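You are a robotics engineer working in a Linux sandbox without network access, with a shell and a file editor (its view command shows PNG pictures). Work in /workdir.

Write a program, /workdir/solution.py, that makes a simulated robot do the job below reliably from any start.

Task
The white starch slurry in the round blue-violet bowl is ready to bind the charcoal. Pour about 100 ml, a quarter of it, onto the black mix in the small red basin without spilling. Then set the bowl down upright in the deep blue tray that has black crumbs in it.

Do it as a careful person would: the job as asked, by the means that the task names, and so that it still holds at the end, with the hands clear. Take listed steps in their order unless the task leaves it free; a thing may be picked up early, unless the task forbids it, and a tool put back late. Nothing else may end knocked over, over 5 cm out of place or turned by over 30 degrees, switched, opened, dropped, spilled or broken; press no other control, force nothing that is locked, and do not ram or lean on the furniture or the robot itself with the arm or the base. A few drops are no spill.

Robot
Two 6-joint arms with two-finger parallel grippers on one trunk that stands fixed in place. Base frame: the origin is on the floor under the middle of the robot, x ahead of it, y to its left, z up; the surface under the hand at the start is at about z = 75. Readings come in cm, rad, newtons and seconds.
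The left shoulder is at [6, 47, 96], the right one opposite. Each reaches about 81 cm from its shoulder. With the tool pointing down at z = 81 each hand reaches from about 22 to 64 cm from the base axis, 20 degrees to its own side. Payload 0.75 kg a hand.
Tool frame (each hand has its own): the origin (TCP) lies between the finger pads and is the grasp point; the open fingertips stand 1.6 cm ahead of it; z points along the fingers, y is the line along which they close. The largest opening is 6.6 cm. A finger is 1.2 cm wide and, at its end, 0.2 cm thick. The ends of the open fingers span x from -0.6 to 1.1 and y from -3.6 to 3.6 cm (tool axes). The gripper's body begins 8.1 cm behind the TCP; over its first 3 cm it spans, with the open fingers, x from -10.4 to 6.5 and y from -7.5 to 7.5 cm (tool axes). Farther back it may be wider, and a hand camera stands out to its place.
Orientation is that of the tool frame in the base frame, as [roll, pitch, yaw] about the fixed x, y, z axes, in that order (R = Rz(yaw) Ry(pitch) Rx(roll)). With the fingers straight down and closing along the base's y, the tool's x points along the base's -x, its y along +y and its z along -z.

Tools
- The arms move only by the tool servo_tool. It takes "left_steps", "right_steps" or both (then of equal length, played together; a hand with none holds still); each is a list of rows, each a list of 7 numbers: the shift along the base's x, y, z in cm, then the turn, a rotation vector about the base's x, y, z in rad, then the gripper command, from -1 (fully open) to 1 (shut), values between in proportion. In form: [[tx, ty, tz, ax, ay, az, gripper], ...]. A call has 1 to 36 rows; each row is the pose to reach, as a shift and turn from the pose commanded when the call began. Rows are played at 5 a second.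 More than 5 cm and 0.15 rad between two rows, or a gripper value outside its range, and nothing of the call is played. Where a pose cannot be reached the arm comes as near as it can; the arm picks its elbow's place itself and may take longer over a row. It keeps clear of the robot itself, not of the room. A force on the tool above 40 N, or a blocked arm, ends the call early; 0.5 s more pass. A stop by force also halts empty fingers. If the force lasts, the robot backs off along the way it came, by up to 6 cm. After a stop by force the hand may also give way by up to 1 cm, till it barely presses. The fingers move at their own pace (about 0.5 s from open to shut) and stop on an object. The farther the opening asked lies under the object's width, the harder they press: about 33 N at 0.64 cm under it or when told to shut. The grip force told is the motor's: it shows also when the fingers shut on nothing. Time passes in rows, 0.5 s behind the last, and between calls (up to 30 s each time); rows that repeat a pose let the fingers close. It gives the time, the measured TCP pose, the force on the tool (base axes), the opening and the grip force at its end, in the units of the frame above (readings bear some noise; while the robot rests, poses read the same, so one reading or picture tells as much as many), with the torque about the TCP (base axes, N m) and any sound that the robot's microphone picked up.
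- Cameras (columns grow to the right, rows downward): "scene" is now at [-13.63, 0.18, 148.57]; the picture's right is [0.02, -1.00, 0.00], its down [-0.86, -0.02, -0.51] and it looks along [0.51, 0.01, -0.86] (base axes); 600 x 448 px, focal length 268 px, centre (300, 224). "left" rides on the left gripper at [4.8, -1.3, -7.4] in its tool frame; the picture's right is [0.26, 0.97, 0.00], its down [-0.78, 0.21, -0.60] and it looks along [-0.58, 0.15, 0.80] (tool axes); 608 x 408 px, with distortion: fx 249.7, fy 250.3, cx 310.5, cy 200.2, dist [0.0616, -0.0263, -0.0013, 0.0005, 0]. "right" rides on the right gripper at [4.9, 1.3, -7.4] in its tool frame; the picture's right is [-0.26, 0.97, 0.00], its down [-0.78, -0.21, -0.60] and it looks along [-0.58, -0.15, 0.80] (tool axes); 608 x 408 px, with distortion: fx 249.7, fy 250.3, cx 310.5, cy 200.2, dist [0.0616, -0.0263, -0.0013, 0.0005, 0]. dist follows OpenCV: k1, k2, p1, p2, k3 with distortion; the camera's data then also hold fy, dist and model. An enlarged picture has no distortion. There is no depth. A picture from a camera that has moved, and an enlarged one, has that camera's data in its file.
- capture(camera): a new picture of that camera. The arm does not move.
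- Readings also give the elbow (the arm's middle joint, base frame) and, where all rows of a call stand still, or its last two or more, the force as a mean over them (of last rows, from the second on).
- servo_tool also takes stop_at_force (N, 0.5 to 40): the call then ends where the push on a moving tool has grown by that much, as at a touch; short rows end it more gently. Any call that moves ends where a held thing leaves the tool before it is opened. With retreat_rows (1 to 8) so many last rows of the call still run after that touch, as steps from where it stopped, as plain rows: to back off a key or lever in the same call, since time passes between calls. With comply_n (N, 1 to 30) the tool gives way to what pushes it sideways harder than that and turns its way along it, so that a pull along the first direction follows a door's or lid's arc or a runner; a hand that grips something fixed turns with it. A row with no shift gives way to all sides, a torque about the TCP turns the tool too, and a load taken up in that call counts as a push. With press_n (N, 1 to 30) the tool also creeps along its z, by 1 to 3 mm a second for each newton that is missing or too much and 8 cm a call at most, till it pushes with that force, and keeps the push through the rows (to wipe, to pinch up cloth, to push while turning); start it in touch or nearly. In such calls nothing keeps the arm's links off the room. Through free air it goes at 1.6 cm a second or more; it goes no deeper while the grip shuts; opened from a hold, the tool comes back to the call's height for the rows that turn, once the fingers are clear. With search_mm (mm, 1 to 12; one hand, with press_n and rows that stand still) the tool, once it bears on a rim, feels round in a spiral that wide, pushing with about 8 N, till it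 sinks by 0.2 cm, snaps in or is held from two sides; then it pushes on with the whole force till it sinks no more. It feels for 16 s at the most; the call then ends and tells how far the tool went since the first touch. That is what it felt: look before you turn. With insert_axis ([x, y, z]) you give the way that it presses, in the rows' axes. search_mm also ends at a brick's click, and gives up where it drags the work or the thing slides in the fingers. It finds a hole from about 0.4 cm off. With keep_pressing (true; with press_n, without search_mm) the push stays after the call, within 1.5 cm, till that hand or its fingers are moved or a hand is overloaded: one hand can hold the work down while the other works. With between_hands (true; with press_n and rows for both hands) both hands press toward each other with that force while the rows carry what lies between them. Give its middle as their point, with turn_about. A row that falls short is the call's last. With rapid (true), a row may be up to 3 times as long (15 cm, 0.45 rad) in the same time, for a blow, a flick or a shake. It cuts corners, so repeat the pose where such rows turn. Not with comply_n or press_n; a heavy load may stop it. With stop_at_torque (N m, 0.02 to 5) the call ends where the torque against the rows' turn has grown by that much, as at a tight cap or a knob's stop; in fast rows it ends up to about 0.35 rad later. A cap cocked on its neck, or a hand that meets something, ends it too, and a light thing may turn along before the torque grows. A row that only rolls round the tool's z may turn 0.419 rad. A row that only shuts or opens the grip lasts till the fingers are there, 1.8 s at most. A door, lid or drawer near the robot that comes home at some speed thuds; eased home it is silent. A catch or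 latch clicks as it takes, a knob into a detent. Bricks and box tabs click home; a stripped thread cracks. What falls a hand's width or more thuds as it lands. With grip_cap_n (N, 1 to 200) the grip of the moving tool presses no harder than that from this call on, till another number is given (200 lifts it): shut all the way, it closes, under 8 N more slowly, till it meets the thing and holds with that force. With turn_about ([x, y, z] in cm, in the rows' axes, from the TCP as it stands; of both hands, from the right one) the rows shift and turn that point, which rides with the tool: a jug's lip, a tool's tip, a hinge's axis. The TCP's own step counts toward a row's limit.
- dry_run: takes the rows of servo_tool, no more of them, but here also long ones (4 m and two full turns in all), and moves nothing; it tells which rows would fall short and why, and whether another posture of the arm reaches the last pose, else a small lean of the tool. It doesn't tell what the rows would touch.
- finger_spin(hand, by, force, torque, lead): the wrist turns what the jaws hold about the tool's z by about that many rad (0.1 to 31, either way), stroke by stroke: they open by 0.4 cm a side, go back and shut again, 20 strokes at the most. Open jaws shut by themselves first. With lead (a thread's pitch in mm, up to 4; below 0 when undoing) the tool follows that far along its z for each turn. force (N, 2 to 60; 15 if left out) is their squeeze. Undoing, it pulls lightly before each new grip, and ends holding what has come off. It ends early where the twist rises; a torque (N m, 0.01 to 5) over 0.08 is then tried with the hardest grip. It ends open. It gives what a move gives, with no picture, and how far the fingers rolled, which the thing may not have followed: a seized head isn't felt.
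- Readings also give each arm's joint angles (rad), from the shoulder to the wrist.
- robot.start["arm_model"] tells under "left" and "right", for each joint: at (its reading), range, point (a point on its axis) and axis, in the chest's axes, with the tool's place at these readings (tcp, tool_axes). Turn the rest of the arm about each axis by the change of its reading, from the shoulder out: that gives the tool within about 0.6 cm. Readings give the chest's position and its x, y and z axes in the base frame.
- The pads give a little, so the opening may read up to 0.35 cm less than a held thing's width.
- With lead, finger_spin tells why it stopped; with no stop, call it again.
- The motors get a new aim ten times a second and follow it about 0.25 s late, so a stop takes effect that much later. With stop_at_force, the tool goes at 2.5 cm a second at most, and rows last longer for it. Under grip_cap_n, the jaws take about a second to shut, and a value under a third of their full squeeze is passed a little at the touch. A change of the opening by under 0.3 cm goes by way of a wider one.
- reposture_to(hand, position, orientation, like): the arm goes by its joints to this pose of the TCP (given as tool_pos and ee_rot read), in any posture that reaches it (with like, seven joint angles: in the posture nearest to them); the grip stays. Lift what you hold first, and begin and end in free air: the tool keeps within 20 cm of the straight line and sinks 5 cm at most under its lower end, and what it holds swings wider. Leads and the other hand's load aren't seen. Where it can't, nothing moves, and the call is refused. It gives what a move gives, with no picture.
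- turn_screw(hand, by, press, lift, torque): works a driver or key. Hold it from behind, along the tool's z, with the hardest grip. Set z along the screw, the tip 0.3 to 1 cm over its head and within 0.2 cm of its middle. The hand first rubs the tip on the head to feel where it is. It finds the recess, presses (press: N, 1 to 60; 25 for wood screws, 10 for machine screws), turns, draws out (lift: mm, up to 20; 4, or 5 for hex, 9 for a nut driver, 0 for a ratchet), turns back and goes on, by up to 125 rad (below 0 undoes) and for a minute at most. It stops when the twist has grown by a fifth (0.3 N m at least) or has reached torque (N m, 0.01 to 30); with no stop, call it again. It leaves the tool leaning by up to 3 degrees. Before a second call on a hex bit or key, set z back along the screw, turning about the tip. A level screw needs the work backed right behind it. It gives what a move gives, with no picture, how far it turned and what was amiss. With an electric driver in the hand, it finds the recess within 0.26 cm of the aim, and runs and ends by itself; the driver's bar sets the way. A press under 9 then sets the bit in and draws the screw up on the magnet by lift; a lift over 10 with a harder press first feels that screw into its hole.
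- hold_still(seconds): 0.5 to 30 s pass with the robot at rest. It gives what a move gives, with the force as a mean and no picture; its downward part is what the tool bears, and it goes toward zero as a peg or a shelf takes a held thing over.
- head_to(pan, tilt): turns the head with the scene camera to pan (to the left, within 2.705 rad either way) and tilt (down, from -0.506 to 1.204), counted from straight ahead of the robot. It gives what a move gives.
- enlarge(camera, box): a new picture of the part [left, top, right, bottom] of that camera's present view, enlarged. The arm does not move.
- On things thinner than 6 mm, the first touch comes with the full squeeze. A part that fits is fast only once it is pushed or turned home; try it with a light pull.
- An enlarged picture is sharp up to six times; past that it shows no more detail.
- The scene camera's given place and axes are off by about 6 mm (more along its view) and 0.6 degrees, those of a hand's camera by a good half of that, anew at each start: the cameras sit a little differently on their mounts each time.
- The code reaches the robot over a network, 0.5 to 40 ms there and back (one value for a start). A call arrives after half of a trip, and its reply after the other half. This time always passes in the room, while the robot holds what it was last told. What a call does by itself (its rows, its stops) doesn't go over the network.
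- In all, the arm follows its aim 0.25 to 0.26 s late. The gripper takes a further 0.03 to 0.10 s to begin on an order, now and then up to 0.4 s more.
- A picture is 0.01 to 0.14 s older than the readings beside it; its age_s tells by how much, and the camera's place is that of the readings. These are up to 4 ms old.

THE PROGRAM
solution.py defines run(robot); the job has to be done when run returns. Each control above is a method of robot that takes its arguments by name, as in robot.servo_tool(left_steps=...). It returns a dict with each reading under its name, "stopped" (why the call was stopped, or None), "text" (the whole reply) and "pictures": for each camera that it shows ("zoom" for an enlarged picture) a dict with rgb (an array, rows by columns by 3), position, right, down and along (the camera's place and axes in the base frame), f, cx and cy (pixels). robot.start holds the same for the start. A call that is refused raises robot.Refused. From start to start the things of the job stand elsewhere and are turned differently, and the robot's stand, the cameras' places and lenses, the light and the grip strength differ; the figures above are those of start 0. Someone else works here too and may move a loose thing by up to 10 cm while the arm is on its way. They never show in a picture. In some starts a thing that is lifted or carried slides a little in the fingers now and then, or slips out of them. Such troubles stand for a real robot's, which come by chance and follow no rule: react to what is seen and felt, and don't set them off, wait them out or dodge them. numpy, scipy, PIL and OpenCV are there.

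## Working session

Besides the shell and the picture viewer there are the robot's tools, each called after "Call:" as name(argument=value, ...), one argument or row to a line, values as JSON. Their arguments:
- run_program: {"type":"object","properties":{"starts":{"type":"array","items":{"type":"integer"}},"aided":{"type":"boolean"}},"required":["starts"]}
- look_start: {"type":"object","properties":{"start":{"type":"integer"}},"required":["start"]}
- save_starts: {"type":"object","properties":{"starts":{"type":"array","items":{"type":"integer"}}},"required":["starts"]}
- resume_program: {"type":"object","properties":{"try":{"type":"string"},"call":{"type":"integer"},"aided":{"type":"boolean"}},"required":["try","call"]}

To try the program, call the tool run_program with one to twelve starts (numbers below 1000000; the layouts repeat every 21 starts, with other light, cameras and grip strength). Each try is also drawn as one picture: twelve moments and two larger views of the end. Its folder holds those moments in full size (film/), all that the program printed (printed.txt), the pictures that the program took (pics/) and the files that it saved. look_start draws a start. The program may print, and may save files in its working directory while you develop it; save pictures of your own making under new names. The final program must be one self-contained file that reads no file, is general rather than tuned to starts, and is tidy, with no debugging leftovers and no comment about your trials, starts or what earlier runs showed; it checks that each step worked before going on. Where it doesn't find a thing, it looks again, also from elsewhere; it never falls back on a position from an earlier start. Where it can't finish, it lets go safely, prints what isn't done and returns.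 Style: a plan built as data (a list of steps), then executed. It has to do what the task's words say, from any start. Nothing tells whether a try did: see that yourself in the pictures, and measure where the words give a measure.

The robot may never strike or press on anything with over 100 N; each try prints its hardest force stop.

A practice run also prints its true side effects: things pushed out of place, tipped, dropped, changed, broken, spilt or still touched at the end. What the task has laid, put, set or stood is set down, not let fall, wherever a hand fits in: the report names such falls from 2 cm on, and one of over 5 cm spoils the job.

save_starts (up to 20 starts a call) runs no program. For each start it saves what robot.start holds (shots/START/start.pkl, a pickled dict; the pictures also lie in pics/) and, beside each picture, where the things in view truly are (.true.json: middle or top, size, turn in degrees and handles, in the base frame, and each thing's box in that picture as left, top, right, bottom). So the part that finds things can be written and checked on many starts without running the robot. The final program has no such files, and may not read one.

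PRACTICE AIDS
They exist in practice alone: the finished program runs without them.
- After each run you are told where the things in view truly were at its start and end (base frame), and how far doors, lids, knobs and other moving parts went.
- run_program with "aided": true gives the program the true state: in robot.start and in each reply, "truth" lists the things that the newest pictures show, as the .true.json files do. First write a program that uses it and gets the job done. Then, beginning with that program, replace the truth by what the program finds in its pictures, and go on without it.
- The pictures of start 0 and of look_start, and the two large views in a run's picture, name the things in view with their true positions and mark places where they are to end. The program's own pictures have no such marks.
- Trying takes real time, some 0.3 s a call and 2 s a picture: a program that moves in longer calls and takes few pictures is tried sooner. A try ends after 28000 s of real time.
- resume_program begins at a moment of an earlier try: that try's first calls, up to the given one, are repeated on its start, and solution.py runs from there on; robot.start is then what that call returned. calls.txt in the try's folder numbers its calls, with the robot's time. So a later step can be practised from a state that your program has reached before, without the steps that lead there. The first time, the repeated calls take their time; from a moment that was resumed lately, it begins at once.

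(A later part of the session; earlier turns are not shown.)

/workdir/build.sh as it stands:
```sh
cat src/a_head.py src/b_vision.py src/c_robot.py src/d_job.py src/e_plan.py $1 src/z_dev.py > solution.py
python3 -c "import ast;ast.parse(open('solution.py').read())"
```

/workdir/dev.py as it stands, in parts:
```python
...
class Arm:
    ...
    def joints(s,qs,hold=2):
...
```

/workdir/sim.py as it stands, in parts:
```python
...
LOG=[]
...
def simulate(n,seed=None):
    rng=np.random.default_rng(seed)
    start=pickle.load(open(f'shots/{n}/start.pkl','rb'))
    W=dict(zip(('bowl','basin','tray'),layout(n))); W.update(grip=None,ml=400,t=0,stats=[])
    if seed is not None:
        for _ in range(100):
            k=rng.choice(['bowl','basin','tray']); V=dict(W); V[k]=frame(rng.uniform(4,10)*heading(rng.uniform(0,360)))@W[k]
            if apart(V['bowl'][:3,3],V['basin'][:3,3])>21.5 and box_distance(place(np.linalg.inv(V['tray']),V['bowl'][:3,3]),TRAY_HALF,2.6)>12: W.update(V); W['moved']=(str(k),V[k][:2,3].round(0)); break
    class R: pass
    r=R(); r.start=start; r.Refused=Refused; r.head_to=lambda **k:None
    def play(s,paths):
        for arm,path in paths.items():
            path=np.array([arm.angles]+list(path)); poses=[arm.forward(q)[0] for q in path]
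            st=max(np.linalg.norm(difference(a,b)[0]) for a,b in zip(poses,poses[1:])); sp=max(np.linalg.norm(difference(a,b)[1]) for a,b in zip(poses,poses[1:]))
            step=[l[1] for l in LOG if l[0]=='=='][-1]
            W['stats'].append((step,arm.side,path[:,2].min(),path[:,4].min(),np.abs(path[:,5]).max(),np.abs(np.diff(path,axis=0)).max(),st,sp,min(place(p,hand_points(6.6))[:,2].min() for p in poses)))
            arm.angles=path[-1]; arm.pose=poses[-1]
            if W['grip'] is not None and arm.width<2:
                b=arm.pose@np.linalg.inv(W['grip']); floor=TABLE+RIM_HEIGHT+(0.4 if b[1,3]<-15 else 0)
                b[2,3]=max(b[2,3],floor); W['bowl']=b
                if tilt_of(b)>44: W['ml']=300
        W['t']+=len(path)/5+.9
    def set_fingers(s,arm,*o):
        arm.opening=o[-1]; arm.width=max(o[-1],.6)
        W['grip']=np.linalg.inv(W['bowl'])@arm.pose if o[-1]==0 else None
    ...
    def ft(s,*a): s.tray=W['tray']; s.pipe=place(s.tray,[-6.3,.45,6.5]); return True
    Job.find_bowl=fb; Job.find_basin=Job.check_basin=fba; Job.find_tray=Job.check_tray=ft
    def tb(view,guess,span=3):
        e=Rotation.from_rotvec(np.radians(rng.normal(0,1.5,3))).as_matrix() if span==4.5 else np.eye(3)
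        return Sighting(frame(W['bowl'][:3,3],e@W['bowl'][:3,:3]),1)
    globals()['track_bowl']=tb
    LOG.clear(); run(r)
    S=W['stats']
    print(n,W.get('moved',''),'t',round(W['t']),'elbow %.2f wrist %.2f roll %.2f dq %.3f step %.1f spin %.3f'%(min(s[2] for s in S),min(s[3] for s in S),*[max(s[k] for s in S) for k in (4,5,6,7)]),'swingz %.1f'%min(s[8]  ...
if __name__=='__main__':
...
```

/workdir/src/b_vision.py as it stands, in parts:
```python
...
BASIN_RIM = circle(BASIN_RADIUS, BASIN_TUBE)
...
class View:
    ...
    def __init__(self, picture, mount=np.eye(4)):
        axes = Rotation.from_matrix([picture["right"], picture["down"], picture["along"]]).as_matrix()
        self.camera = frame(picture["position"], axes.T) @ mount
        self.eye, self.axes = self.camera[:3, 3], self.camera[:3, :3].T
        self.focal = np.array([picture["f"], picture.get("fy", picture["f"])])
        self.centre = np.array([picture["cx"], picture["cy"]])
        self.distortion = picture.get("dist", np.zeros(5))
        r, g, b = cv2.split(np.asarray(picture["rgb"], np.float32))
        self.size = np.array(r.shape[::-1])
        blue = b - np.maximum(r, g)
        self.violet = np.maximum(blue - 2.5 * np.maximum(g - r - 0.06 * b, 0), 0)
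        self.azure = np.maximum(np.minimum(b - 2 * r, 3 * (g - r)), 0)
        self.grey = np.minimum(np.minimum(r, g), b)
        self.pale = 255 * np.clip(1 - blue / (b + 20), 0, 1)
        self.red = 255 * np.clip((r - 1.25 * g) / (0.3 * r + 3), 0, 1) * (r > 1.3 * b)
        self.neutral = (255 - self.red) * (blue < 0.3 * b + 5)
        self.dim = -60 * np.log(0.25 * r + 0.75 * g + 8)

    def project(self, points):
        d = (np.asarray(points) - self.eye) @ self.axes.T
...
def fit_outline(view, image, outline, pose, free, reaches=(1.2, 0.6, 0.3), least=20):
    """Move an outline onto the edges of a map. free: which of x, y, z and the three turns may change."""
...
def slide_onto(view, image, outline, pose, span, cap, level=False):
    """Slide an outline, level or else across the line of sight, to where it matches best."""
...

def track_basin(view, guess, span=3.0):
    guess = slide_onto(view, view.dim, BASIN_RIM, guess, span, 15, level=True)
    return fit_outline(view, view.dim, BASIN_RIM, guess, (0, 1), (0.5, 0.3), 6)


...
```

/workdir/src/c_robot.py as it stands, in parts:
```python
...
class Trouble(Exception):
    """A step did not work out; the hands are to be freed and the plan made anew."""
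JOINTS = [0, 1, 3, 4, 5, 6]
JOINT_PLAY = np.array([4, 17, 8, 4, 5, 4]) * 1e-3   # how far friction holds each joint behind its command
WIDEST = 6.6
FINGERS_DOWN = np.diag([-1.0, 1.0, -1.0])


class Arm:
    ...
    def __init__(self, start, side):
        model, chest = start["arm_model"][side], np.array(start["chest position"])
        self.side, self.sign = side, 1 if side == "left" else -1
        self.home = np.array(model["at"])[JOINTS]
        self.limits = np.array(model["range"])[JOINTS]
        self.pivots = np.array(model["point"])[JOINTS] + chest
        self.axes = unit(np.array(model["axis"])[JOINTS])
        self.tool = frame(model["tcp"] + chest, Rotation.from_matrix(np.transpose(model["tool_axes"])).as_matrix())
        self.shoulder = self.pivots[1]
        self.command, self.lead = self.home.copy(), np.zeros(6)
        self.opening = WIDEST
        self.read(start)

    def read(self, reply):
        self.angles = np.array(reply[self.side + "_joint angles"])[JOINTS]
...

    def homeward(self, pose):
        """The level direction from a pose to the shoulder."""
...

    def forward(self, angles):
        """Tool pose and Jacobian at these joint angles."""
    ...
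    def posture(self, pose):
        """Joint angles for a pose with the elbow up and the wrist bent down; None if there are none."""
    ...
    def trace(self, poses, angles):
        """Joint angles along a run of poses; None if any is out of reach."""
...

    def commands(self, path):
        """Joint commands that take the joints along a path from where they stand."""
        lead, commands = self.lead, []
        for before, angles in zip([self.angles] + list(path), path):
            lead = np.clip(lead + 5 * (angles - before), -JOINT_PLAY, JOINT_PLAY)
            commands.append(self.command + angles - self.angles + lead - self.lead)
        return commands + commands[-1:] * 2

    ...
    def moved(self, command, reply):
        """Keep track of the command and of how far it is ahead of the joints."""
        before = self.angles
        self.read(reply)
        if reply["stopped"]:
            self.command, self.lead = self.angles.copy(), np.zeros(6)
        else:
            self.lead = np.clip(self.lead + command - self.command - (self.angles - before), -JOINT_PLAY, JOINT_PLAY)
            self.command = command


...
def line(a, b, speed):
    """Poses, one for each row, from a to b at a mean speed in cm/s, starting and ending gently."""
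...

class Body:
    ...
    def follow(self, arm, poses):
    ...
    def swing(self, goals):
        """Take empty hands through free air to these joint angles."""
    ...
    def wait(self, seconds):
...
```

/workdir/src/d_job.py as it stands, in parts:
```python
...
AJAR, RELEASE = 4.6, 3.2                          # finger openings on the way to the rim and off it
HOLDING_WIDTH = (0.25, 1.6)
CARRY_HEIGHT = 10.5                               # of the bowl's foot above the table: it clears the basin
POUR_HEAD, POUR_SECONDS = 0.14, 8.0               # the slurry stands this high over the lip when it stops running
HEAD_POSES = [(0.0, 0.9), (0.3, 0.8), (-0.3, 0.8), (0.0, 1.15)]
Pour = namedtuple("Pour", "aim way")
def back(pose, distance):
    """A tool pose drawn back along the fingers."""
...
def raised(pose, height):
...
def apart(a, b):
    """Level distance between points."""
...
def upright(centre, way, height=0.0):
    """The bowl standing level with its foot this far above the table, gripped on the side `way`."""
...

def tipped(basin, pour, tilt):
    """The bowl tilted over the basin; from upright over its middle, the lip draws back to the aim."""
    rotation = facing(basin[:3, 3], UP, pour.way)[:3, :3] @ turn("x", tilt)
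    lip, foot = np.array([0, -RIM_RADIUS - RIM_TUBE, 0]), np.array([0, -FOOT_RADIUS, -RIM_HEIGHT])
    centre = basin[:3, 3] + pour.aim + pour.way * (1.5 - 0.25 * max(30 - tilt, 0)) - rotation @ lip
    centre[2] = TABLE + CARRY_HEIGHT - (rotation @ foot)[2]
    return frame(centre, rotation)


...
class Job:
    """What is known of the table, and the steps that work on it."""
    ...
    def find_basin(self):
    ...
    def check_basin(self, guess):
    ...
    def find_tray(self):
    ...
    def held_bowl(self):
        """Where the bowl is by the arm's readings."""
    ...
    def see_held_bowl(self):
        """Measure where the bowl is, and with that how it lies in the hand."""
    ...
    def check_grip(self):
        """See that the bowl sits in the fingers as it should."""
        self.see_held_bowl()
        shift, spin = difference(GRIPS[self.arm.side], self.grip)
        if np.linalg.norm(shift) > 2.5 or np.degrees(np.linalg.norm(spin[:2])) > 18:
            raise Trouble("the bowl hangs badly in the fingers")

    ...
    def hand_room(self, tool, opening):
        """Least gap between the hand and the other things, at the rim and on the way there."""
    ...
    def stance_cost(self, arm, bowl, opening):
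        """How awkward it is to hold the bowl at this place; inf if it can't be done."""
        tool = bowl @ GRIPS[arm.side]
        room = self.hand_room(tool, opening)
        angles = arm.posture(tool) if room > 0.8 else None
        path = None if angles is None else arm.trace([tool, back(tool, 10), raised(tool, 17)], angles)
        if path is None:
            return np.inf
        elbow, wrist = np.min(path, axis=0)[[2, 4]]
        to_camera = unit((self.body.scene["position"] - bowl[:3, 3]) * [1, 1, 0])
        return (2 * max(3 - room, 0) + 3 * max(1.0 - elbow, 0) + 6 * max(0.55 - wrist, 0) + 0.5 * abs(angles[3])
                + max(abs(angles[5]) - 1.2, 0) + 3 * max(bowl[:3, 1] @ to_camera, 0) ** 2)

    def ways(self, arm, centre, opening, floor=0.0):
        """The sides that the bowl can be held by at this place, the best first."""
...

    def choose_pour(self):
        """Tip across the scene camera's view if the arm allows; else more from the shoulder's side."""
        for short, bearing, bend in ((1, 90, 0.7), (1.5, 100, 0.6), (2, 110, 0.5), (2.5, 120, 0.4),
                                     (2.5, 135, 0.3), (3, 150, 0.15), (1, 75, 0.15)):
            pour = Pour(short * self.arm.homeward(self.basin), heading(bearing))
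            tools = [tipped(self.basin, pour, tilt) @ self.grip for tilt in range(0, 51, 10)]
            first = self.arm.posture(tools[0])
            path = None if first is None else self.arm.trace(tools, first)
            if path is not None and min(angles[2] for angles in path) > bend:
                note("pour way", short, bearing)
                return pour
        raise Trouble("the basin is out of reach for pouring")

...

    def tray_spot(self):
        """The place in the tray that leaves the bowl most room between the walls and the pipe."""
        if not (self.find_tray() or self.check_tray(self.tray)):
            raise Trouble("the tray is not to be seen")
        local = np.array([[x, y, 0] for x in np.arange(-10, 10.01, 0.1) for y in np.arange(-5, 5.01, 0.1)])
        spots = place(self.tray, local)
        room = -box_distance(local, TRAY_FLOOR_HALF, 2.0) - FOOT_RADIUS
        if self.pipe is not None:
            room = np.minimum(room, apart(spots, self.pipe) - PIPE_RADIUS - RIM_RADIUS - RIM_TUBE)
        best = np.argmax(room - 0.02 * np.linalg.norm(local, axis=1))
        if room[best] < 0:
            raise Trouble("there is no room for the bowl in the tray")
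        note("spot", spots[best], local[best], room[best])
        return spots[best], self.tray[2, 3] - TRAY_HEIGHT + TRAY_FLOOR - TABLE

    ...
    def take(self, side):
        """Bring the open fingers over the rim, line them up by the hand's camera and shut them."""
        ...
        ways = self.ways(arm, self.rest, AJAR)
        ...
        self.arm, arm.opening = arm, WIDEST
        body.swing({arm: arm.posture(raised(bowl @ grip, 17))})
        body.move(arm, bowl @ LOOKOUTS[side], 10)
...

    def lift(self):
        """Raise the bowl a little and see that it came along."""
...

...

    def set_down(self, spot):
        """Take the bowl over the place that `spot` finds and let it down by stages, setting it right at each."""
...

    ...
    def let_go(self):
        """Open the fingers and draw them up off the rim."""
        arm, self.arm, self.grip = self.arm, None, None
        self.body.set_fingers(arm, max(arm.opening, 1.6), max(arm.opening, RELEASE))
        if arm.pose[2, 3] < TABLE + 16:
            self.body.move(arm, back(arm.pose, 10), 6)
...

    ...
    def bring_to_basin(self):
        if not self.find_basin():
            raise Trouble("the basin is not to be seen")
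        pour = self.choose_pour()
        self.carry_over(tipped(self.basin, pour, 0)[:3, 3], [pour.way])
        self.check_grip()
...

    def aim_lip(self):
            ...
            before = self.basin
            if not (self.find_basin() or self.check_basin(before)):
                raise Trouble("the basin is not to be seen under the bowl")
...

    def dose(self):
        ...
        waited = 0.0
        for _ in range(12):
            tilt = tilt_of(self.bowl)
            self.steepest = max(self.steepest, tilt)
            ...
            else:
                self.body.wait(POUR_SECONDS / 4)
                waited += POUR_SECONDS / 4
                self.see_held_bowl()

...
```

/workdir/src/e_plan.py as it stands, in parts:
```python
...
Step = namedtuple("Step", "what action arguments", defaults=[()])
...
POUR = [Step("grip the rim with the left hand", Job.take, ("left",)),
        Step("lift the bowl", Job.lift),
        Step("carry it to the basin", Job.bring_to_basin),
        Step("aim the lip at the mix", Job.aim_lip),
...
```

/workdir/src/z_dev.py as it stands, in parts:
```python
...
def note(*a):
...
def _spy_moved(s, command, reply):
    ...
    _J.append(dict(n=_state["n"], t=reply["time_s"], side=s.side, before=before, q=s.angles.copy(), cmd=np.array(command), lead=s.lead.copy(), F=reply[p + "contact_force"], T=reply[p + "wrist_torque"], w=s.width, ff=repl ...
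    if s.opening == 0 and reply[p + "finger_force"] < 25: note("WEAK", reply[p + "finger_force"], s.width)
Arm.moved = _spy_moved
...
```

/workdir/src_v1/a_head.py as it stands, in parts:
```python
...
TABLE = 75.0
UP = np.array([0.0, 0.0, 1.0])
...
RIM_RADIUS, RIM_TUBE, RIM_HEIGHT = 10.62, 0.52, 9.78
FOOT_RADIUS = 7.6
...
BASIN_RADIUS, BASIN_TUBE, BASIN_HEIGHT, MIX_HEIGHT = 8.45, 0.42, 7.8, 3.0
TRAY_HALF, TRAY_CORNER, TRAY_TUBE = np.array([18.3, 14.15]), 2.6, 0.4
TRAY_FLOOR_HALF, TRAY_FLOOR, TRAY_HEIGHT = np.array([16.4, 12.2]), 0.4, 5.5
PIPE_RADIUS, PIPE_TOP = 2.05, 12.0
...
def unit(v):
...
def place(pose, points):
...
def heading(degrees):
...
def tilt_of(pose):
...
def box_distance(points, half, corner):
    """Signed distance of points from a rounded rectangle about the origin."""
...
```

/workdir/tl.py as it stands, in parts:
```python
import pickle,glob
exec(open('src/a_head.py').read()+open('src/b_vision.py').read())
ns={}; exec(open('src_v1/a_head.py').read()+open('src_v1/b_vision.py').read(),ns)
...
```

```bash
cd /workdir && cp -r src src_v2 && python3 - <<'EOF'
import re
def sub(path, old, new):
    s=open(path).read(); assert s.count(old)==1,(path,old,s.count(old)); open(path,'w').write(s.replace(old,new))
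v='src/b_vision.py'
sub(v,"        self.dim = -60 * np.log(0.25 * r + 0.75 * g + 8)\n","        self.dim = -60 * np.log(0.25 * r + 0.75 * g + 8)\n        self.crimson = 60 * np.log((r + 8) / (g + 8))\n")
sub(v,'''def track_basin(view, guess, span=3.0):
    guess = slide_onto(view, view.dim, BASIN_RIM, guess, span, 15, level=True)
    return fit_outline(view, view.dim, BASIN_RIM, guess, (0, 1), (0.5, 0.3), 6)
''','''def track_basin(view, guess):
    """Fit the basin's rim, which is darker or, in other light, more purely red than the table."""
    maps = (view.dim, view.crimson)
    guesses = [guess] + [slide_onto(view, image, BASIN_RIM, guess, 3.0, 15, level=True) for image in maps]
    return max((fit_outline(view, image, BASIN_RIM, pose, (0, 1), (0.5, 0.3), 6) for image in maps for pose in guesses),
               key=lambda sighting: sighting.seen)
''')
r='src/c_robot.py'
sub(r,'''JOINT_PLAY = np.array([4, 17, 8, 4, 5, 4]) * 1e-3   # how far friction holds each joint behind its command
''','''JOINT_PLAY = np.array([4, 17, 8, 4, 5, 4]) * 1e-3   # how far friction holds each joint behind its command
JOINT_SAG = 5.7 / np.repeat([16000, 5000], 3)       # the bowl's weight over each joint's stiffness, rad per cm of lever
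MOST_BURDEN = 18.0                                  # N m that the shoulder can still raise
''')
sub(r,'''        self.opening = WIDEST
        self.read(start)
''','''        self.opening = WIDEST
        self.load = None            # where the bowl's weight hangs in the tool frame, while the arm bears it
        self.read(start)
''')
sub(r,'''    def commands(self, path):
        """Joint commands that take the joints along a path from where they stand."""
        lead, commands = self.lead, []
        for before, angles in zip([self.angles] + list(path), path):
            lead = np.clip(lead + 5 * (angles - before), -JOINT_PLAY, JOINT_PLAY)
''','''    def burden(self, angles, bowl):
        """Torque on the shoulder, in N m, from the arm's own weight and from the bowl at this pose."""
        pose, jacobian = self.forward(angles)
        wrist = (pose[:3, 3] - 20 * pose[:3, 2] - self.shoulder) * [1, 1, 0]
        levers = jacobian[2, 2] - jacobian[2, 1], np.linalg.norm(wrist), (bowl[:3, 3] - self.shoulder) @ unit(wrist)
        return np.dot([0.147, 0.2, 0.069], levers)

    def slack(self, angles):
        """The least and the most that the command can be ahead of resting joints."""
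        if self.load is None:
            return -JOINT_PLAY, JOINT_PLAY
        pose, jacobian = self.forward(angles)
        sag = JOINT_SAG * (np.r_[UP, np.cross(pose[:3, :3] @ self.load, UP)] @ jacobian)
        return sag - 1.3 * JOINT_PLAY, sag + 1.3 * JOINT_PLAY

    def commands(self, path):
        """Joint commands that take the joints along a path from where they stand."""
        lead, commands = self.lead, []
        for before, angles in zip([self.angles] + list(path), path):
            lead = np.clip(lead + 5 * (angles - before), *self.slack(angles))
''')
sub(r,"self.lead = np.clip(self.lead + command - self.command - (self.angles - before), -JOINT_PLAY, JOINT_PLAY)","self.lead = np.clip(self.lead + command - self.command - (self.angles - before), *self.slack(self.angles))")

j='src/d_job.py'
sub(j,'''HOLDING_WIDTH = (0.25, 1.6)
CARRY_HEIGHT = 10.5                               # of the bowl's foot above the table: it clears the basin
''','''HOLDING_WIDTH = (0.15, 1.6)
CARRY_HEIGHT, POUR_HEIGHT = 13.0, 10.5            # of the bowl's foot above the table: it clears the basin
MIDDLE, MIDDLE_HALF = np.array([38, 0.5, 0]), np.array([4, 3.5])    # the patch of table that both arms can lift from
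''')
sub(j,"    centre[2] = TABLE + CARRY_HEIGHT - (rotation @ foot)[2]\n","    centre[2] = TABLE + np.interp(tilt, [0, 35], [CARRY_HEIGHT, POUR_HEIGHT]) - (rotation @ foot)[2]\n")
sub(j,'''def tipped(basin, pour, tilt):''','''def foot_height(bowl):
    """How far the bowl's lowest point is above the table."""
    tilt = np.radians(tilt_of(bowl))
    return bowl[2, 3] - RIM_HEIGHT * np.cos(tilt) - FOOT_RADIUS * np.sin(tilt) - TABLE


def tipped(basin, pour, tilt):''')
sub(j,"        if np.linalg.norm(shift) > 2.5 or np.degrees(np.linalg.norm(spin[:2])) > 18:","        if np.linalg.norm(shift) > 2.8 or np.degrees(np.linalg.norm(spin[:2])) > 16 or self.arm.width > 0.75:")
sub(j,'''        return (2 * max(3 - room, 0) + 3 * max(1.0 - elbow, 0) + 6 * max(0.55 - wrist, 0) + 0.5 * abs(angles[3])
                + max(abs(angles[5]) - 1.2, 0) + 3 * max(bowl[:3, 1] @ to_camera, 0) ** 2)
''','''        return (2 * max(3 - room, 0) + 3 * max(1.0 - elbow, 0) + 6 * max(0.55 - wrist, 0) + 0.5 * abs(angles[3])
                + max(abs(angles[5]) - 1.2, 0) + 3 * max(bowl[:3, 1] @ to_camera, 0) ** 2
                + np.clip(arm.burden(angles, bowl) - MOST_BURDEN + 1.5, 0, 2) ** 2)
''')
s=open(j).read()
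a=s.index('    def choose_pour(self):'); b=s.index('    def tray_spot(self):')
s=s[:a]+'''    def pour_cost(self, pour):
        """How awkward it is to pour this way; tipping across the scene camera's view is best, if the arm allows."""
        bowls = [tipped(self.basin, pour, tilt) for tilt in (0, 15, 30, 48)]
        first = self.arm.posture(bowls[0] @ self.grip)
        path = None if first is None else self.arm.trace([bowl @ self.grip for bowl in bowls], first)
        if path is None:
            return np.inf
        elbow, wrist = np.min(path, axis=0)[[2, 4]]
        burden = max(map(self.arm.burden, path, bowls))
        to_camera = unit((self.body.scene["position"] - self.basin[:3, 3]) * [1, 1, 0])
        note_cost.append((elbow, wrist, burden))
        return (2 * max(pour.way @ to_camera + 0.4, 0) ** 2 + 0.1 * pour.aim @ pour.aim + 40 * max(1.15 - elbow, 0) ** 2
                + 6 * max(0.5 - wrist, 0) + max(burden - MOST_BURDEN + 1.5, 0) ** 2)

    def choose_pour(self):
        pours = [Pour(short * self.arm.homeward(self.basin), heading(bearing))
                 for short in (0.5, 1.5, 2.5) for bearing in range(90, 171, 10)]
        best = min(pours, key=self.pour_cost)
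        if self.pour_cost(best) == np.inf:
            raise Trouble("the basin is out of reach for pouring")
        note("pour way", np.linalg.norm(best.aim).round(1), np.degrees(np.arctan2(best.way[1], best.way[0])).round(), np.round(note_cost[-1], 2))
        return best

    def table_room(self, spots):
        """Gaps between the bowl at these places and the basin or the tray."""
        tray = box_distance(place(np.linalg.inv(self.tray), spots), TRAY_HALF, TRAY_CORNER)
        return np.minimum(apart(spots, self.basin[:3, 3]) - BASIN_RADIUS, tray) - RIM_RADIUS

    def table_spot(self, sliding=False):
        """A free place near the middle of the table, not far from where the bowl stood."""
        self.find_basin()
        self.find_tray()
        spots = np.array([[x, y, self.rest[2]] for x in np.arange(32, 60.0) for y in np.arange(-20, 30.0)])
        cost = (apart(spots, self.rest) + 10 * np.maximum(3.5 - self.table_room(spots), 0)
                + 3 * np.maximum(box_distance(spots - MIDDLE, MIDDLE_HALF, 0), 0))
        if sliding:
            room = self.table_room(np.linspace(self.rest, spots, 10))
            cost += 100 * np.maximum(np.minimum(room[0], 1.5) - room.min(axis=0), 0)
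        return spots[np.argmin(cost)], 0.0

'''+s[b:]
a=s.index('    def lift(self):'); b=s.index('    def set_down(self, spot):')
s=s[:a]+'''    def draw_near(self):
        """A bowl that stands too far out for the shoulder to lift is first drawn nearer along the table."""
        note("burden", self.arm.burden(self.arm.angles, self.bowl))
        if self.arm.burden(self.arm.angles, self.bowl) < MOST_BURDEN - 0.3:
            return
        centre = self.table_spot(sliding=True)[0]
        for way in self.ways(self.arm, centre, 0):
            bowls = line(self.bowl, upright(centre, way, 0.3), 3)
            tools = [bowl @ self.grip for bowl in bowls]
            if min(self.hand_room(tool, 0) for tool in tools[::3]) > 0.8 and self.arm.trace(tools, self.arm.angles):
                self.body.follow(self.arm, tools)
                self.check_grip()
                self.rest = upright(self.bowl[:3, 3], way)[:3, 3]
                return
        raise Trouble("there is no free way to draw the bowl nearer")

    def lift(self):
        """Raise the bowl a little and see that it came along."""
        self.arm.load = place(np.linalg.inv(self.grip), -7 * UP)
        self.rise(4, 3)
        self.check_grip()

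    def rise(self, height, speed):
        """Go straight up, with the bowl level, until its foot is seen to be at this height."""
        for _ in range(4):
            if foot_height(self.bowl) > height - 1.5:
                return
            self.carry(upright(self.bowl[:3, 3], self.bowl[:3, 1], height), speed)
            self.see_held_bowl()
        raise Trouble("the bowl does not come up")

    def carry(self, bowl, speed):
        """Move the held bowl straight to a pose."""
        self.body.follow(self.arm, [pose @ self.grip for pose in line(self.held_bowl(), bowl, speed)])

    def carry_over(self, centre, ways):
        """Rise above the things on the way, then go level to a place, by the first of the sides that the arm can."""
        passing, height = np.linspace(self.bowl[:3, 3], centre, 30), TRAY_HEIGHT + 4
        if apart(passing, self.basin[:3, 3]).min() < RIM_RADIUS + BASIN_RADIUS + 10:
            height = CARRY_HEIGHT
        if self.pipe is not None and apart(passing, self.pipe).min() < RIM_RADIUS + PIPE_RADIUS + 4:
            height = PIPE_TOP + 3.5
        self.rise(height, 6)
        for way in ways:
            tools = [pose @ self.grip for pose in line(self.held_bowl(), upright(centre, way, height), 8)]
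            if self.arm.trace(tools, self.arm.angles) is not None:
                self.body.follow(self.arm, tools)
                self.see_held_bowl()
                return
        raise Trouble(f"the {self.arm.side} arm can't carry the bowl there")

'''+s[b:]
open(j,'w').write(s)
sub(j,'''        arm, self.arm, self.grip = self.arm, None, None
''','''        arm, self.arm, self.grip = self.arm, None, None
        arm.load = None
''')
sub(j,'''        if not self.find_basin():
            raise Trouble("the basin is not to be seen")
        pour = self.choose_pour()
''','''        """Go by the last sight of the basin; the arm may be hiding it now."""
        self.find_basin()
        pour = self.choose_pour()
''')
sub(j,"if not (self.find_basin() or self.check_basin(before)):","if not (self.check_basin(before) or self.find_basin()):")
sub(j,'''                self.body.wait(POUR_SECONDS / 4)
                waited += POUR_SECONDS / 4
''','''                self.body.wait(1.0)
                waited += 1.0
''')
sub(j,"        for _ in range(12):\n            tilt = tilt_of(self.bowl)","        for _ in range(16):\n            tilt = tilt_of(self.bowl)")
p='src/e_plan.py'
sub(p,'''        Step("lift the bowl", Job.lift),
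        Step("carry it to the basin"''','''        Step("draw the bowl near enough", Job.draw_near),
        Step("lift the bowl", Job.lift),
        Step("carry it to the basin"''')
sub(p,'''        Step("lift the bowl", Job.lift),
        Step("set the bowl in''','''        Step("draw the bowl near enough", Job.draw_near),
        Step("lift the bowl", Job.lift),
        Step("set the bowl in''')
z='src/z_dev.py'
sub(z,'reply[p + "finger_force"] < 25','reply[p + "finger_force"] < 16')
sub(z,'_J = []\n','_J = []\nnote_cost = []\n')
sub('sim.py',"LOG=[]\n","LOG=[]; note_cost=[]\n")
sub('sim.py',"            arm.angles=path[-1]; arm.pose=poses[-1]\n","            if arm.load is not None: W['load'].append((max(arm.burden(q,p@np.linalg.inv(W['grip'])) for q,p in zip(path,poses)),path[:,2].min()))\n            arm.angles=path[-1]; arm.pose=poses[-1]\n")
sub('sim.py',"t=0,stats=[])","t=0,stats=[],load=[])")
sub('sim.py',"max(o[-1],.6)","max(o[-1],.4)")
sub('sim.py',"[l[1][0] if l[0]=='ways' else l[1:] for l in LOG if l[0] in('ways','pour way')])","'loaded: burden %.1f el %.2f'%(max(l[0] for l in W['load']),min(l[1] for l in W['load'])),' '.join(str(l[1][0]) if l[0]=='ways' else 'B%.1f'%l[1] if l[0]=='burden' else 'P%g/%g%s'%l[1:] for l in LOG if l[0] in('ways','pour way','burden')))")
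EOF
python3 sim.py | grep -v ^Done
```

```text
0  t 150 elbow 0.88 wrist 0.57 roll 1.62 dq 0.132 step 2.9 spin 0.076 swingz 94.2 loaded: burden 17.3 el 1.08 (20, 0.61) B17.3 P0.5/90[ 1.38  1.36 14.64] (60, 0.22) (240, 1.77) B15.7 (310, 1.76)
1  t 146 elbow 1.09 wrist 0.70 roll 1.18 dq 0.107 step 3.0 spin 0.054 swingz 94.3 loaded: burden 17.5 el 1.24 (80, 0.22) B16.1 P0.5/90[ 1.24  1.39 15.62] (90, 0.21) (250, 1.18) B17.5 (270, 0.8)
2  t 147 elbow 1.27 wrist 0.55 roll 1.19 dq 0.106 step 2.9 spin 0.054 swingz 94.1 loaded: burden 16.9 el 1.38 (100, 0.22) B15.1 P0.5/90[ 1.38  1.38 14.66] (90, 0.21) (250, 0.91) B16.9 (250, 1.47)
3  t 152 elbow 0.94 wrist 0.49 roll 1.82 dq 0.136 step 3.3 spin 0.054 swingz 94.2 loaded: burden 17.4 el 1.12 (140, 6.64) B19.0 (110, 0.8) P0.5/110[ 1.09  1.05 16.37] (110, 0.8) (290, 1.85) B17.4 (260, 0.88)
4  t 148 elbow 1.19 wrist 0.56 roll 1.14 dq 0.110 step 3.0 spin 0.054 swingz 94.2 loaded: burden 16.9 el 1.44 (110, 0.59) B16.9 P0.5/90[ 1.45  1.33 14.19] (90, 0.2) (250, 0.73) B16.6 (290, 1.77)
5  t 147 elbow 1.12 wrist 0.41 roll 1.59 dq 0.145 step 3.0 spin 0.054 swingz 94.2 loaded: burden 17.2 el 1.34 (130, 1.85) B14.6 P0.5/90[ 1.33  1.22 14.83] (120, 1.11) (250, 1.22) B17.2 (270, 0.29)
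6  t 148 elbow 1.08 wrist 0.59 roll 1.28 dq 0.114 step 3.1 spin 0.054 swingz 94.2 loaded: burden 17.7 el 1.10 (120, 2.33) B17.7 P0.5/100[ 1.16  1.24 15.94] (100, 0.33) (270, 0.27) B16.8 (310, 2.6)
7  t 148 elbow 1.29 wrist 0.48 roll 0.98 dq 0.099 step 2.9 spin 0.054 swingz 94.2 loaded: burden 17.0 el 1.37 (70, 0.22) B15.9 P0.5/90[ 1.5   1.28 13.8 ] (100, 0.22) (260, 0.54) B17.0 (300, 0.15)
8  t 150 elbow 0.70 wrist 0.53 roll 1.45 dq 0.130 step 3.0 spin 0.076 swingz 94.2 loaded: burden 17.8 el 0.83 (130, 1.63) B17.0 P1.5/110[ 1.14  1.14 16.03] (100, 0.32) (240, 1.11) B16.5 (330, 2.95)
9  t 147 elbow 1.19 wrist 0.62 roll 1.19 dq 0.107 step 3.0 spin 0.054 swingz 94.2 loaded: burden 17.2 el 1.19 (70, 0.22) B16.6 P0.5/90[ 1.19  1.44 15.91] (90, 0.21) (250, 1.16) B17.2 (270, 3.2)
10  t 148 elbow 1.30 wrist 0.63 roll 1.04 dq 0.101 step 2.9 spin 0.054 swingz 94.2 loaded: burden 16.9 el 1.43 (110, 0.58) B16.9 P0.5/90[ 1.54  1.27 13.28] (100, 0.25) (260, 0.28) B16.5 (280, 1.78)
11  t 153 elbow 0.71 wrist 0.66 roll 1.05 dq 0.153 step 3.5 spin 0.054 swingz 94.2 loaded: burden 17.2 el 1.21 (110, 5.39) B19.9 (110, 0.73) P0.5/110[ 1.18  1.23 15.68] (110, 0.73) (270, 0.21) B16.4 (250, 0.81)
12  t 147 elbow 1.12 wrist 0.47 roll 0.98 dq 0.100 step 2.9 spin 0.063 swingz 94.2 loaded: burden 16.5 el 1.12 (90, 0.21) B15.7 P0.5/120[ 1.09  1.09 16.31] (90, 0.21) (270, 0.21) B16.5 (240, 0.37)
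13  t 151 elbow 1.11 wrist 0.54 roll 1.36 dq 0.108 step 3.0 spin 0.066 swingz 94.2 loaded: burden 17.3 el 1.20 (110, 1.24) B17.3 P0.5/90[ 1.43  1.26 13.94] (120, 1.3) (270, 0.21) B16.0 (330, 0.15)
14  t 147 elbow 1.20 wrist 0.46 roll 1.42 dq 0.120 step 3.0 spin 0.054 swingz 94.2 loaded: burden 17.2 el 1.20 (130, 1.42) B15.7 P0.5/90[ 1.2   1.4  15.85] (90, 0.21) (250, 1.22) B17.2 (260, 3.02)
15  t 153 elbow 1.01 wrist 0.53 roll 1.86 dq 0.123 step 3.1 spin 0.075 swingz 94.2 loaded: burden 16.4 el 1.13 (140, 4.09) B17.8 (120, 1.0) P0.5/90[ 1.12  1.28 16.16] (120, 1.0) (250, 0.48) B15.9 (310, 2.11)
16  t 146 elbow 0.95 wrist 0.44 roll 1.44 dq 0.109 step 3.0 spin 0.054 swingz 94.2 loaded: burden 17.1 el 1.35 (90, 0.39) B16.3 P0.5/90[ 1.35  1.35 14.94] (90, 0.21) (240, 1.49) B17.1 (250, 1.35)
17  t 153 elbow 0.82 wrist 0.20 roll 1.99 dq 0.166 step 3.1 spin 0.074 swingz 94.1 loaded: burden 17.0 el 1.39 (120, 5.51) B17.9 (140, 2.96) P0.5/90[ 1.37  1.2  14.39] (140, 2.96) (270, 0.21) B16.3 (210, 3.29)
18  t 146 elbow 0.98 wrist 0.56 roll 1.06 dq 0.084 step 2.8 spin 0.054 swingz 94.2 loaded: burden 16.2 el 1.43 (70, 0.22) B16.0 P0.5/90[ 1.42  1.26 14.01] (70, 0.22) (270, 0.21) B15.4 (260, 0.31)
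19  t 147 elbow 1.27 wrist 0.55 roll 1.04 dq 0.083 step 2.8 spin 0.054 swingz 94.2 loaded: burden 15.8 el 1.40 (90, 0.21) B15.4 P0.5/90[ 1.39  1.29 14.29] (90, 0.21) (270, 0.2) B15.8 (260, 0.77)
20  t 147 elbow 1.17 wrist 0.50 roll 1.30 dq 0.110 step 3.0 spin 0.054 swingz 94.2 loaded: burden 17.4 el 1.26 (120, 1.55) B17.4 P0.5/90[ 1.26  1.31 15.25] (100, 0.34) (270, 0.27) B16.7 (250, 0.46)
```

```bash
cd /workdir && python3 - <<'EOF'
def sub(path, old, new):
    s=open(path).read(); assert s.count(old)==1,(path,old,s.count(old)); open(path,'w').write(s.replace(old,new))
sub('src/d_job.py',"3 * max(1.0 - elbow, 0) + 6 * max(0.55","25 * max(1.1 - elbow, 0) ** 2 + 6 * max(0.55")
sub('src/d_job.py',"[tool, back(tool, 10), raised(tool, 17)]","[tool, back(tool, 10), raised(tool, 15)]")
sub('src/d_job.py',"body.swing({arm: arm.posture(raised(bowl @ grip, 17))})","body.swing({arm: arm.posture(raised(back(bowl @ grip, 5), 12))})")
EOF
python3 sim.py | grep -v ^Done | cut -d' ' -f1,5-8,20- | head -21; sh build.sh
```

```text
0 elbow 0.88 wrist 0.51 burden 17.2 el 1.12 (20, 0.74) B17.2 P0.5/90[ 1.43  1.3  14.3 ] (60, 0.22) (240, 1.77) B15.6 (310, 1.76)
1 elbow 1.09 wrist 0.62 burden 17.2 el 1.24 (80, 0.22) B16.1 P0.5/90[ 1.24  1.4  15.67] (90, 0.21) (250, 1.18) B17.2 (270, 0.8)
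2 elbow 1.27 wrist 0.55 burden 17.0 el 1.36 (100, 0.22) B15.0 P0.5/90[ 1.45  1.29 14.21] (90, 0.21) (250, 0.91) B17.0 (250, 1.47)
3 elbow 0.94 wrist 0.55 burden 17.5 el 1.13 (140, 6.69) B19.1 (110, 0.8) P0.5/110[ 1.09  1.04 16.35] (110, 0.8) (290, 1.85) B17.5 (260, 0.88)
4 elbow 1.19 wrist 0.57 burden 16.8 el 1.41 (110, 0.59) B16.8 P0.5/90[ 1.44  1.34 14.27] (90, 0.2) (250, 0.73) B16.7 (290, 1.77)
5 elbow 1.12 wrist 0.46 burden 17.2 el 1.25 (130, 1.85) B14.6 P0.5/90[ 1.25  1.31 15.31] (120, 1.11) (250, 1.22) B17.2 (270, 0.29)
6 elbow 1.08 wrist 0.61 burden 17.0 el 1.08 (120, 2.33) B17.7 (100, 0.33) P0.5/100[ 1.15  1.25 15.99] (100, 0.33) (270, 0.27) B17.0 (310, 2.6)
7 elbow 1.29 wrist 0.58 burden 16.8 el 1.43 (70, 0.22) B16.1 P0.5/90[ 1.43  1.36 14.2 ] (100, 0.22) (260, 0.54) B16.8 (300, 0.15)
8 elbow 0.83 wrist 0.52 burden 17.5 el 0.94 (130, 1.63) B17.1 P1.5/110[ 1.12  1.15 16.1 ] (100, 0.32) (240, 1.11) B16.5 (320, 4.45)
9 elbow 1.20 wrist 0.60 burden 17.2 el 1.26 (70, 0.22) B16.4 P0.5/90[ 1.26  1.36 15.62] (90, 0.21) (250, 1.16) B17.2 (270, 3.2)
10 elbow 1.30 wrist 0.68 burden 17.0 el 1.37 (110, 0.58) B17.0 P0.5/90[ 1.53  1.28 13.3 ] (100, 0.25) (260, 0.28) B16.7 (280, 1.78)
11 elbow 0.98 wrist 0.61 burden 17.1 el 1.15 (120, 6.0) B19.6 (110, 0.73) P0.5/90[ 1.14  1.31 16.1 ] (110, 0.73) (270, 0.21) B16.4 (250, 0.81)
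12 elbow 1.12 wrist 0.55 burden 16.6 el 1.12 (90, 0.21) B15.7 P0.5/120[ 1.08  1.09 16.33] (90, 0.21) (270, 0.21) B16.6 (240, 0.37)
13 elbow 1.03 wrist 0.52 burden 17.2 el 1.17 (110, 1.24) B17.2 P0.5/90[ 1.53  1.12 13.23] (120, 1.3) (270, 0.21) B15.9 (330, 0.16)
14 elbow 1.20 wrist 0.57 burden 17.3 el 1.22 (130, 1.42) B15.8 P0.5/90[ 1.22  1.37 15.63] (90, 0.21) (250, 1.22) B17.3 (260, 3.02)
15 elbow 1.01 wrist 0.53 burden 16.4 el 1.14 (140, 4.09) B17.8 (120, 1.0) P0.5/90[ 1.12  1.28 16.13] (120, 1.0) (250, 0.48) B15.9 (310, 2.11)
16 elbow 0.95 wrist 0.48 burden 17.2 el 1.30 (90, 0.39) B16.4 P0.5/90[ 1.3   1.42 15.2 ] (90, 0.21) (240, 1.49) B17.2 (250, 1.35)
17 elbow 0.82 wrist 0.26 burden 17.1 el 1.41 (120, 5.51) B17.9 (140, 2.96) P0.5/90[ 1.42  1.13 14.09] (140, 2.96) (270, 0.21) B16.3 (210, 3.29)
18 elbow 0.98 wrist 0.63 burden 16.1 el 1.45 (70, 0.22) B16.0 P0.5/90[ 1.44  1.23 13.85] (70, 0.22) (270, 0.21) B15.4 (260, 0.31)
19 elbow 1.27 wrist 0.50 burden 15.8 el 1.43 (90, 0.21) B15.4 P0.5/90[ 1.43  1.24 14.04] (90, 0.21) (270, 0.2) B15.8 (260, 0.77)
20 elbow 1.17 wrist 0.53 burden 17.5 el 1.23 (120, 1.55) B17.5 P0.5/90[ 1.22  1.35 15.44] (100, 0.34) (270, 0.27) B16.9 (250, 0.46)
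```

Call:
run_program(
  starts=[3,8,11,17,15,12,6,9],
  aided=true,
)

```text
start 3: the program ran to its end; ended at 486 s after 376 calls; force stops 5, the hardest at 46 N; side effects: spilled 193 ml or g; something was spilt; picture: runs/017_start3/film.png
truly, at the start (base frame, cm): purple mixing bowl middle [52.0, -3.0, 80.1], turned 90.0 degrees; red basin middle [56.4, 20.8, 79.1], turned 73.0 degrees; blue tray top [44.5, -35.1, 75.4], turned 167.0 degrees; steel pipe mould middle [50.5, -37.0, 81.2], turned -91.0 degrees; deep blue tray middle [44.5, -35.1, 78.0], turned 167.0 degrees
truly, at the end (base frame, cm): purple mixing bowl middle [42.5, -4.0, 80.1], turned -176.0 degrees; red basin middle [56.4, 20.8, 79.1], turned 73.0 degrees; blue tray top [44.5, -35.1, 75.4], turned 167.0 degrees; low brown carton middle [48.3, 62.5, 79.7], turned 90.0 degrees
Could not lift the bowl: the bowl hangs badly in the fingers.
Could not put the bowl back on the table: the bowl is not to be seen in the hand.
Could not lower the bowl by feel: the arm was stopped: stopped in row 8 (left hand): the held thing left the tool; the commanded pose is now the measured one.
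Could not set the bowl in the tray: the arm was stopped: stopped in row 8 (right hand): the force on the tool passed its limit at 40 N (the readings are from after the stop); the commanded pose is now the measured one.
Could not set the bowl in the tray: the arm was stopped: stopped in row 8 (right hand): the force on the tool passed its limit at 40 N (the readings are from after the stop); the commanded pose is now the measured one.
Could not set the bowl in the tray: the arm was stopped: stopped in row 5 (right hand): the force on the tool passed its limit at 46 N (the readings are from after the stop); the commanded pose is now the measured one.
Could not set the bowl in the tray: the arm was stopped: stopped in row 3 (right hand): the force on the tool passed its limit at 43 N (the readings are from after the stop); the commanded pose is now the measured one.
Could not set the bowl in the tray: the arm was stopped: stopped in row 4 (right hand): the force on the tool passed its limit at 40 N (the readings are from after the stop); the commanded pose is now the measured one.
Not done: about 199 ml have left the bowl, not 100 ml.
Not done: the bowl does not stand in the tray.

start 8: the program ran to its end; ended at 176 s after 130 calls; force stops 0; side effects: none; picture: runs/017_start8/film.png
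truly, at the start (base frame, cm): purple mixing bowl middle [49.7, 2.5, 80.1], turned 97.0 degrees; red basin middle [58.4, 28.0, 79.1], turned 92.0 degrees; blue tray top [51.7, -32.5, 75.4], turned -97.0 degrees; steel pipe mould middle [53.0, -26.3, 81.2], turned 5.0 degrees
truly, at the end (base frame, cm): purple mixing bowl middle [47.7, -40.5, 80.5], turned 144.0 degrees; red basin middle [58.4, 28.0, 79.1], turned 92.0 degrees; blue tray top [51.9, -32.9, 75.4], turned -97.0 degrees; low brown carton middle [48.3, 67.5, 79.7], turned 90.0 degrees
Not done: about 139 ml have left the bowl, not 100 ml.

start 11: the program ran to its end; ended at 188 s after 139 calls; force stops 0; side effects: none; picture: runs/017_start11/film.png
truly, at the start (base frame, cm): purple mixing bowl middle [52.9, -3.8, 80.1], turned 180.0 degrees; red basin middle [56.0, 30.6, 79.1], turned 129.0 degrees; blue tray top [49.0, -46.1, 75.4], turned 154.0 degrees
truly, at the end (base frame, cm): purple mixing bowl middle [42.6, -39.3, 80.5], turned 156.0 degrees; red basin middle [56.0, 30.6, 79.1], turned 129.0 degrees; blue tray top [49.0, -46.1, 75.4], turned 154.0 degrees; low brown carton middle [48.3, 62.5, 79.7], turned 90.0 degrees
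Done: about 113 ml poured, and the bowl stands in the tray.

start 17: the program ran to its end; ended at 360 s after 251 calls; force stops 1, the hardest at 40 N; side effects: mix tub was pushed out of place; picture: runs/017_start17/film.png
truly, at the start (base frame, cm): purple mixing bowl middle [47.0, -3.0, 80.1], turned 90.0 degrees; red basin middle [48.0, 21.4, 79.1], turned -9.0 degrees; blue tray top [48.4, -40.4, 75.4], turned 118.0 degrees; deep blue tray middle [48.4, -40.4, 78.0], turned 118.0 degrees; steel pipe mould middle [50.9, -46.2, 81.2], turned -140.0 degrees
truly, at the end (base frame, cm): purple mixing bowl middle [47.9, -32.0, 80.5], turned 124.0 degrees; red basin middle [47.5, 28.2, 79.1], turned -13.0 degrees; blue tray top [48.5, -40.4, 75.4], turned 117.0 degrees; low brown carton middle [43.3, 62.5, 79.7], turned 90.0 degrees
Could not lift the bowl: the bowl hangs badly in the fingers.
Could not carry it to the basin: the arm was stopped: stopped in row 12 (left hand): the held thing left the tool; the commanded pose is now the measured one.
Could not put the bowl back on the table: the bowl is not to be seen in the hand.
Could not put the bowl back on the table: the way is out of the left arm's reach.
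Could not lower the bowl by feel: the arm was stopped: stopped in row 11 (left hand): the force on the tool passed its limit at 40 N (the readings are from after the stop); the commanded pose is now the measured one.
Could not lift the bowl: the bowl is not to be seen in the hand.
Could not put the bowl back on the table: the bowl is not to be seen in the hand.
Done: about 123 ml poured, and the bowl stands in the tray.

start 15: the program ran to its end; ended at 186 s after 139 calls; force stops 0; side effects: none; picture: runs/017_start15/film.png
truly, at the start (base frame, cm): purple mixing bowl middle [49.2, -0.7, 80.1], turned -2.0 degrees; red basin middle [53.5, 23.2, 79.1], turned 4.0 degrees; blue tray top [39.3, -37.7, 75.4], turned 96.0 degrees; deep blue tray middle [39.3, -37.7, 78.0], turned 96.0 degrees; steel pipe mould middle [39.5, -44.0, 81.2], turned -162.0 degrees
truly, at the end (base frame, cm): purple mixing bowl middle [42.3, -30.1, 80.5], turned 25.0 degrees; red basin middle [53.5, 23.2, 79.1], turned 4.0 degrees; blue tray top [39.3, -37.7, 75.4], turned 96.0 degrees; steel pipe mould middle [39.5, -44.0, 81.2], turned -162.0 degrees; low brown carton middle [48.3, 62.5, 79.7], turned 90.0 degrees
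Not done: about 129 ml have left the bowl, not 100 ml.

start 12: the program ran to its end; ended at 175 s after 134 calls; force stops 0; side effects: none; picture: runs/017_start12/film.png
truly, at the start (base frame, cm): purple mixing bowl middle [38.0, 1.6, 80.1], turned 110.0 degrees; red basin middle [59.7, 30.7, 79.1], turned 106.0 degrees; blue tray top [48.7, -42.8, 75.4], turned 166.0 degrees; deep blue tray middle [48.7, -42.8, 78.0], turned 166.0 degrees
truly, at the end (base frame, cm): purple mixing bowl middle [41.7, -37.7, 80.5], turned 61.0 degrees; red basin middle [59.7, 30.7, 79.1], turned 106.0 degrees; blue tray top [48.7, -42.8, 75.4], turned 166.0 degrees; low brown carton middle [48.3, 67.5, 79.7], turned 90.0 degrees
Not done: about 135 ml have left the bowl, not 100 ml.

start 6: the program ran to its end; ended at 183 s after 141 calls; force stops 0; side effects: none; picture: runs/017_start6/film.png
truly, at the start (base frame, cm): purple mixing bowl middle [48.5, -0.9, 80.1], turned -172.0 degrees; red basin middle [57.5, 33.9, 79.1], turned -41.0 degrees; blue tray top [44.5, -38.7, 75.4], turned 95.0 degrees; deep blue tray middle [44.5, -38.7, 78.0], turned 95.0 degrees; steel pipe mould middle [44.6, -45.0, 81.2], turned -163.0 degrees
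truly, at the end (base frame, cm): purple mixing bowl middle [47.1, -30.7, 80.5], turned -139.0 degrees; red basin middle [57.5, 33.9, 79.1], turned -41.0 degrees; steel pipe mould middle [44.6, -45.0, 81.2], turned -163.0 degrees; low brown carton middle [48.3, 67.5, 79.7], turned 90.0 degrees
Done: about 109 ml poured, and the bowl stands in the tray.

start 9: the program ran to its end; ended at 234 s after 170 calls; force stops 0; side effects: spilled 108 ml or g; something was spilt; picture: runs/017_start9/film.png
truly, at the start (base frame, cm): purple mixing bowl middle [42.4, 8.3, 80.1], turned 114.0 degrees; red basin middle [53.8, 39.9, 79.1], turned -14.0 degrees; blue tray top [45.3, -33.8, 75.4], turned 53.0 degrees; steel pipe mould middle [41.2, -38.6, 81.2], turned 156.0 degrees; deep blue tray middle [45.3, -33.8, 78.0], turned 53.0 degrees
truly, at the end (base frame, cm): purple mixing bowl middle [53.5, -29.8, 80.5], turned 125.0 degrees; red basin middle [53.8, 39.9, 79.1], turned -14.0 degrees; blue tray top [45.3, -33.8, 75.4], turned 53.0 degrees; steel pipe mould middle [41.2, -38.6, 81.2], turned 156.0 degrees
Could not lift the bowl: the bowl hangs badly in the fingers.
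Could not carry it to the basin: the bowl is not to be seen in the hand.
Could not lift the bowl: the bowl hangs badly in the fingers.
Done: about 97 ml poured, and the bowl stands in the tray.
```

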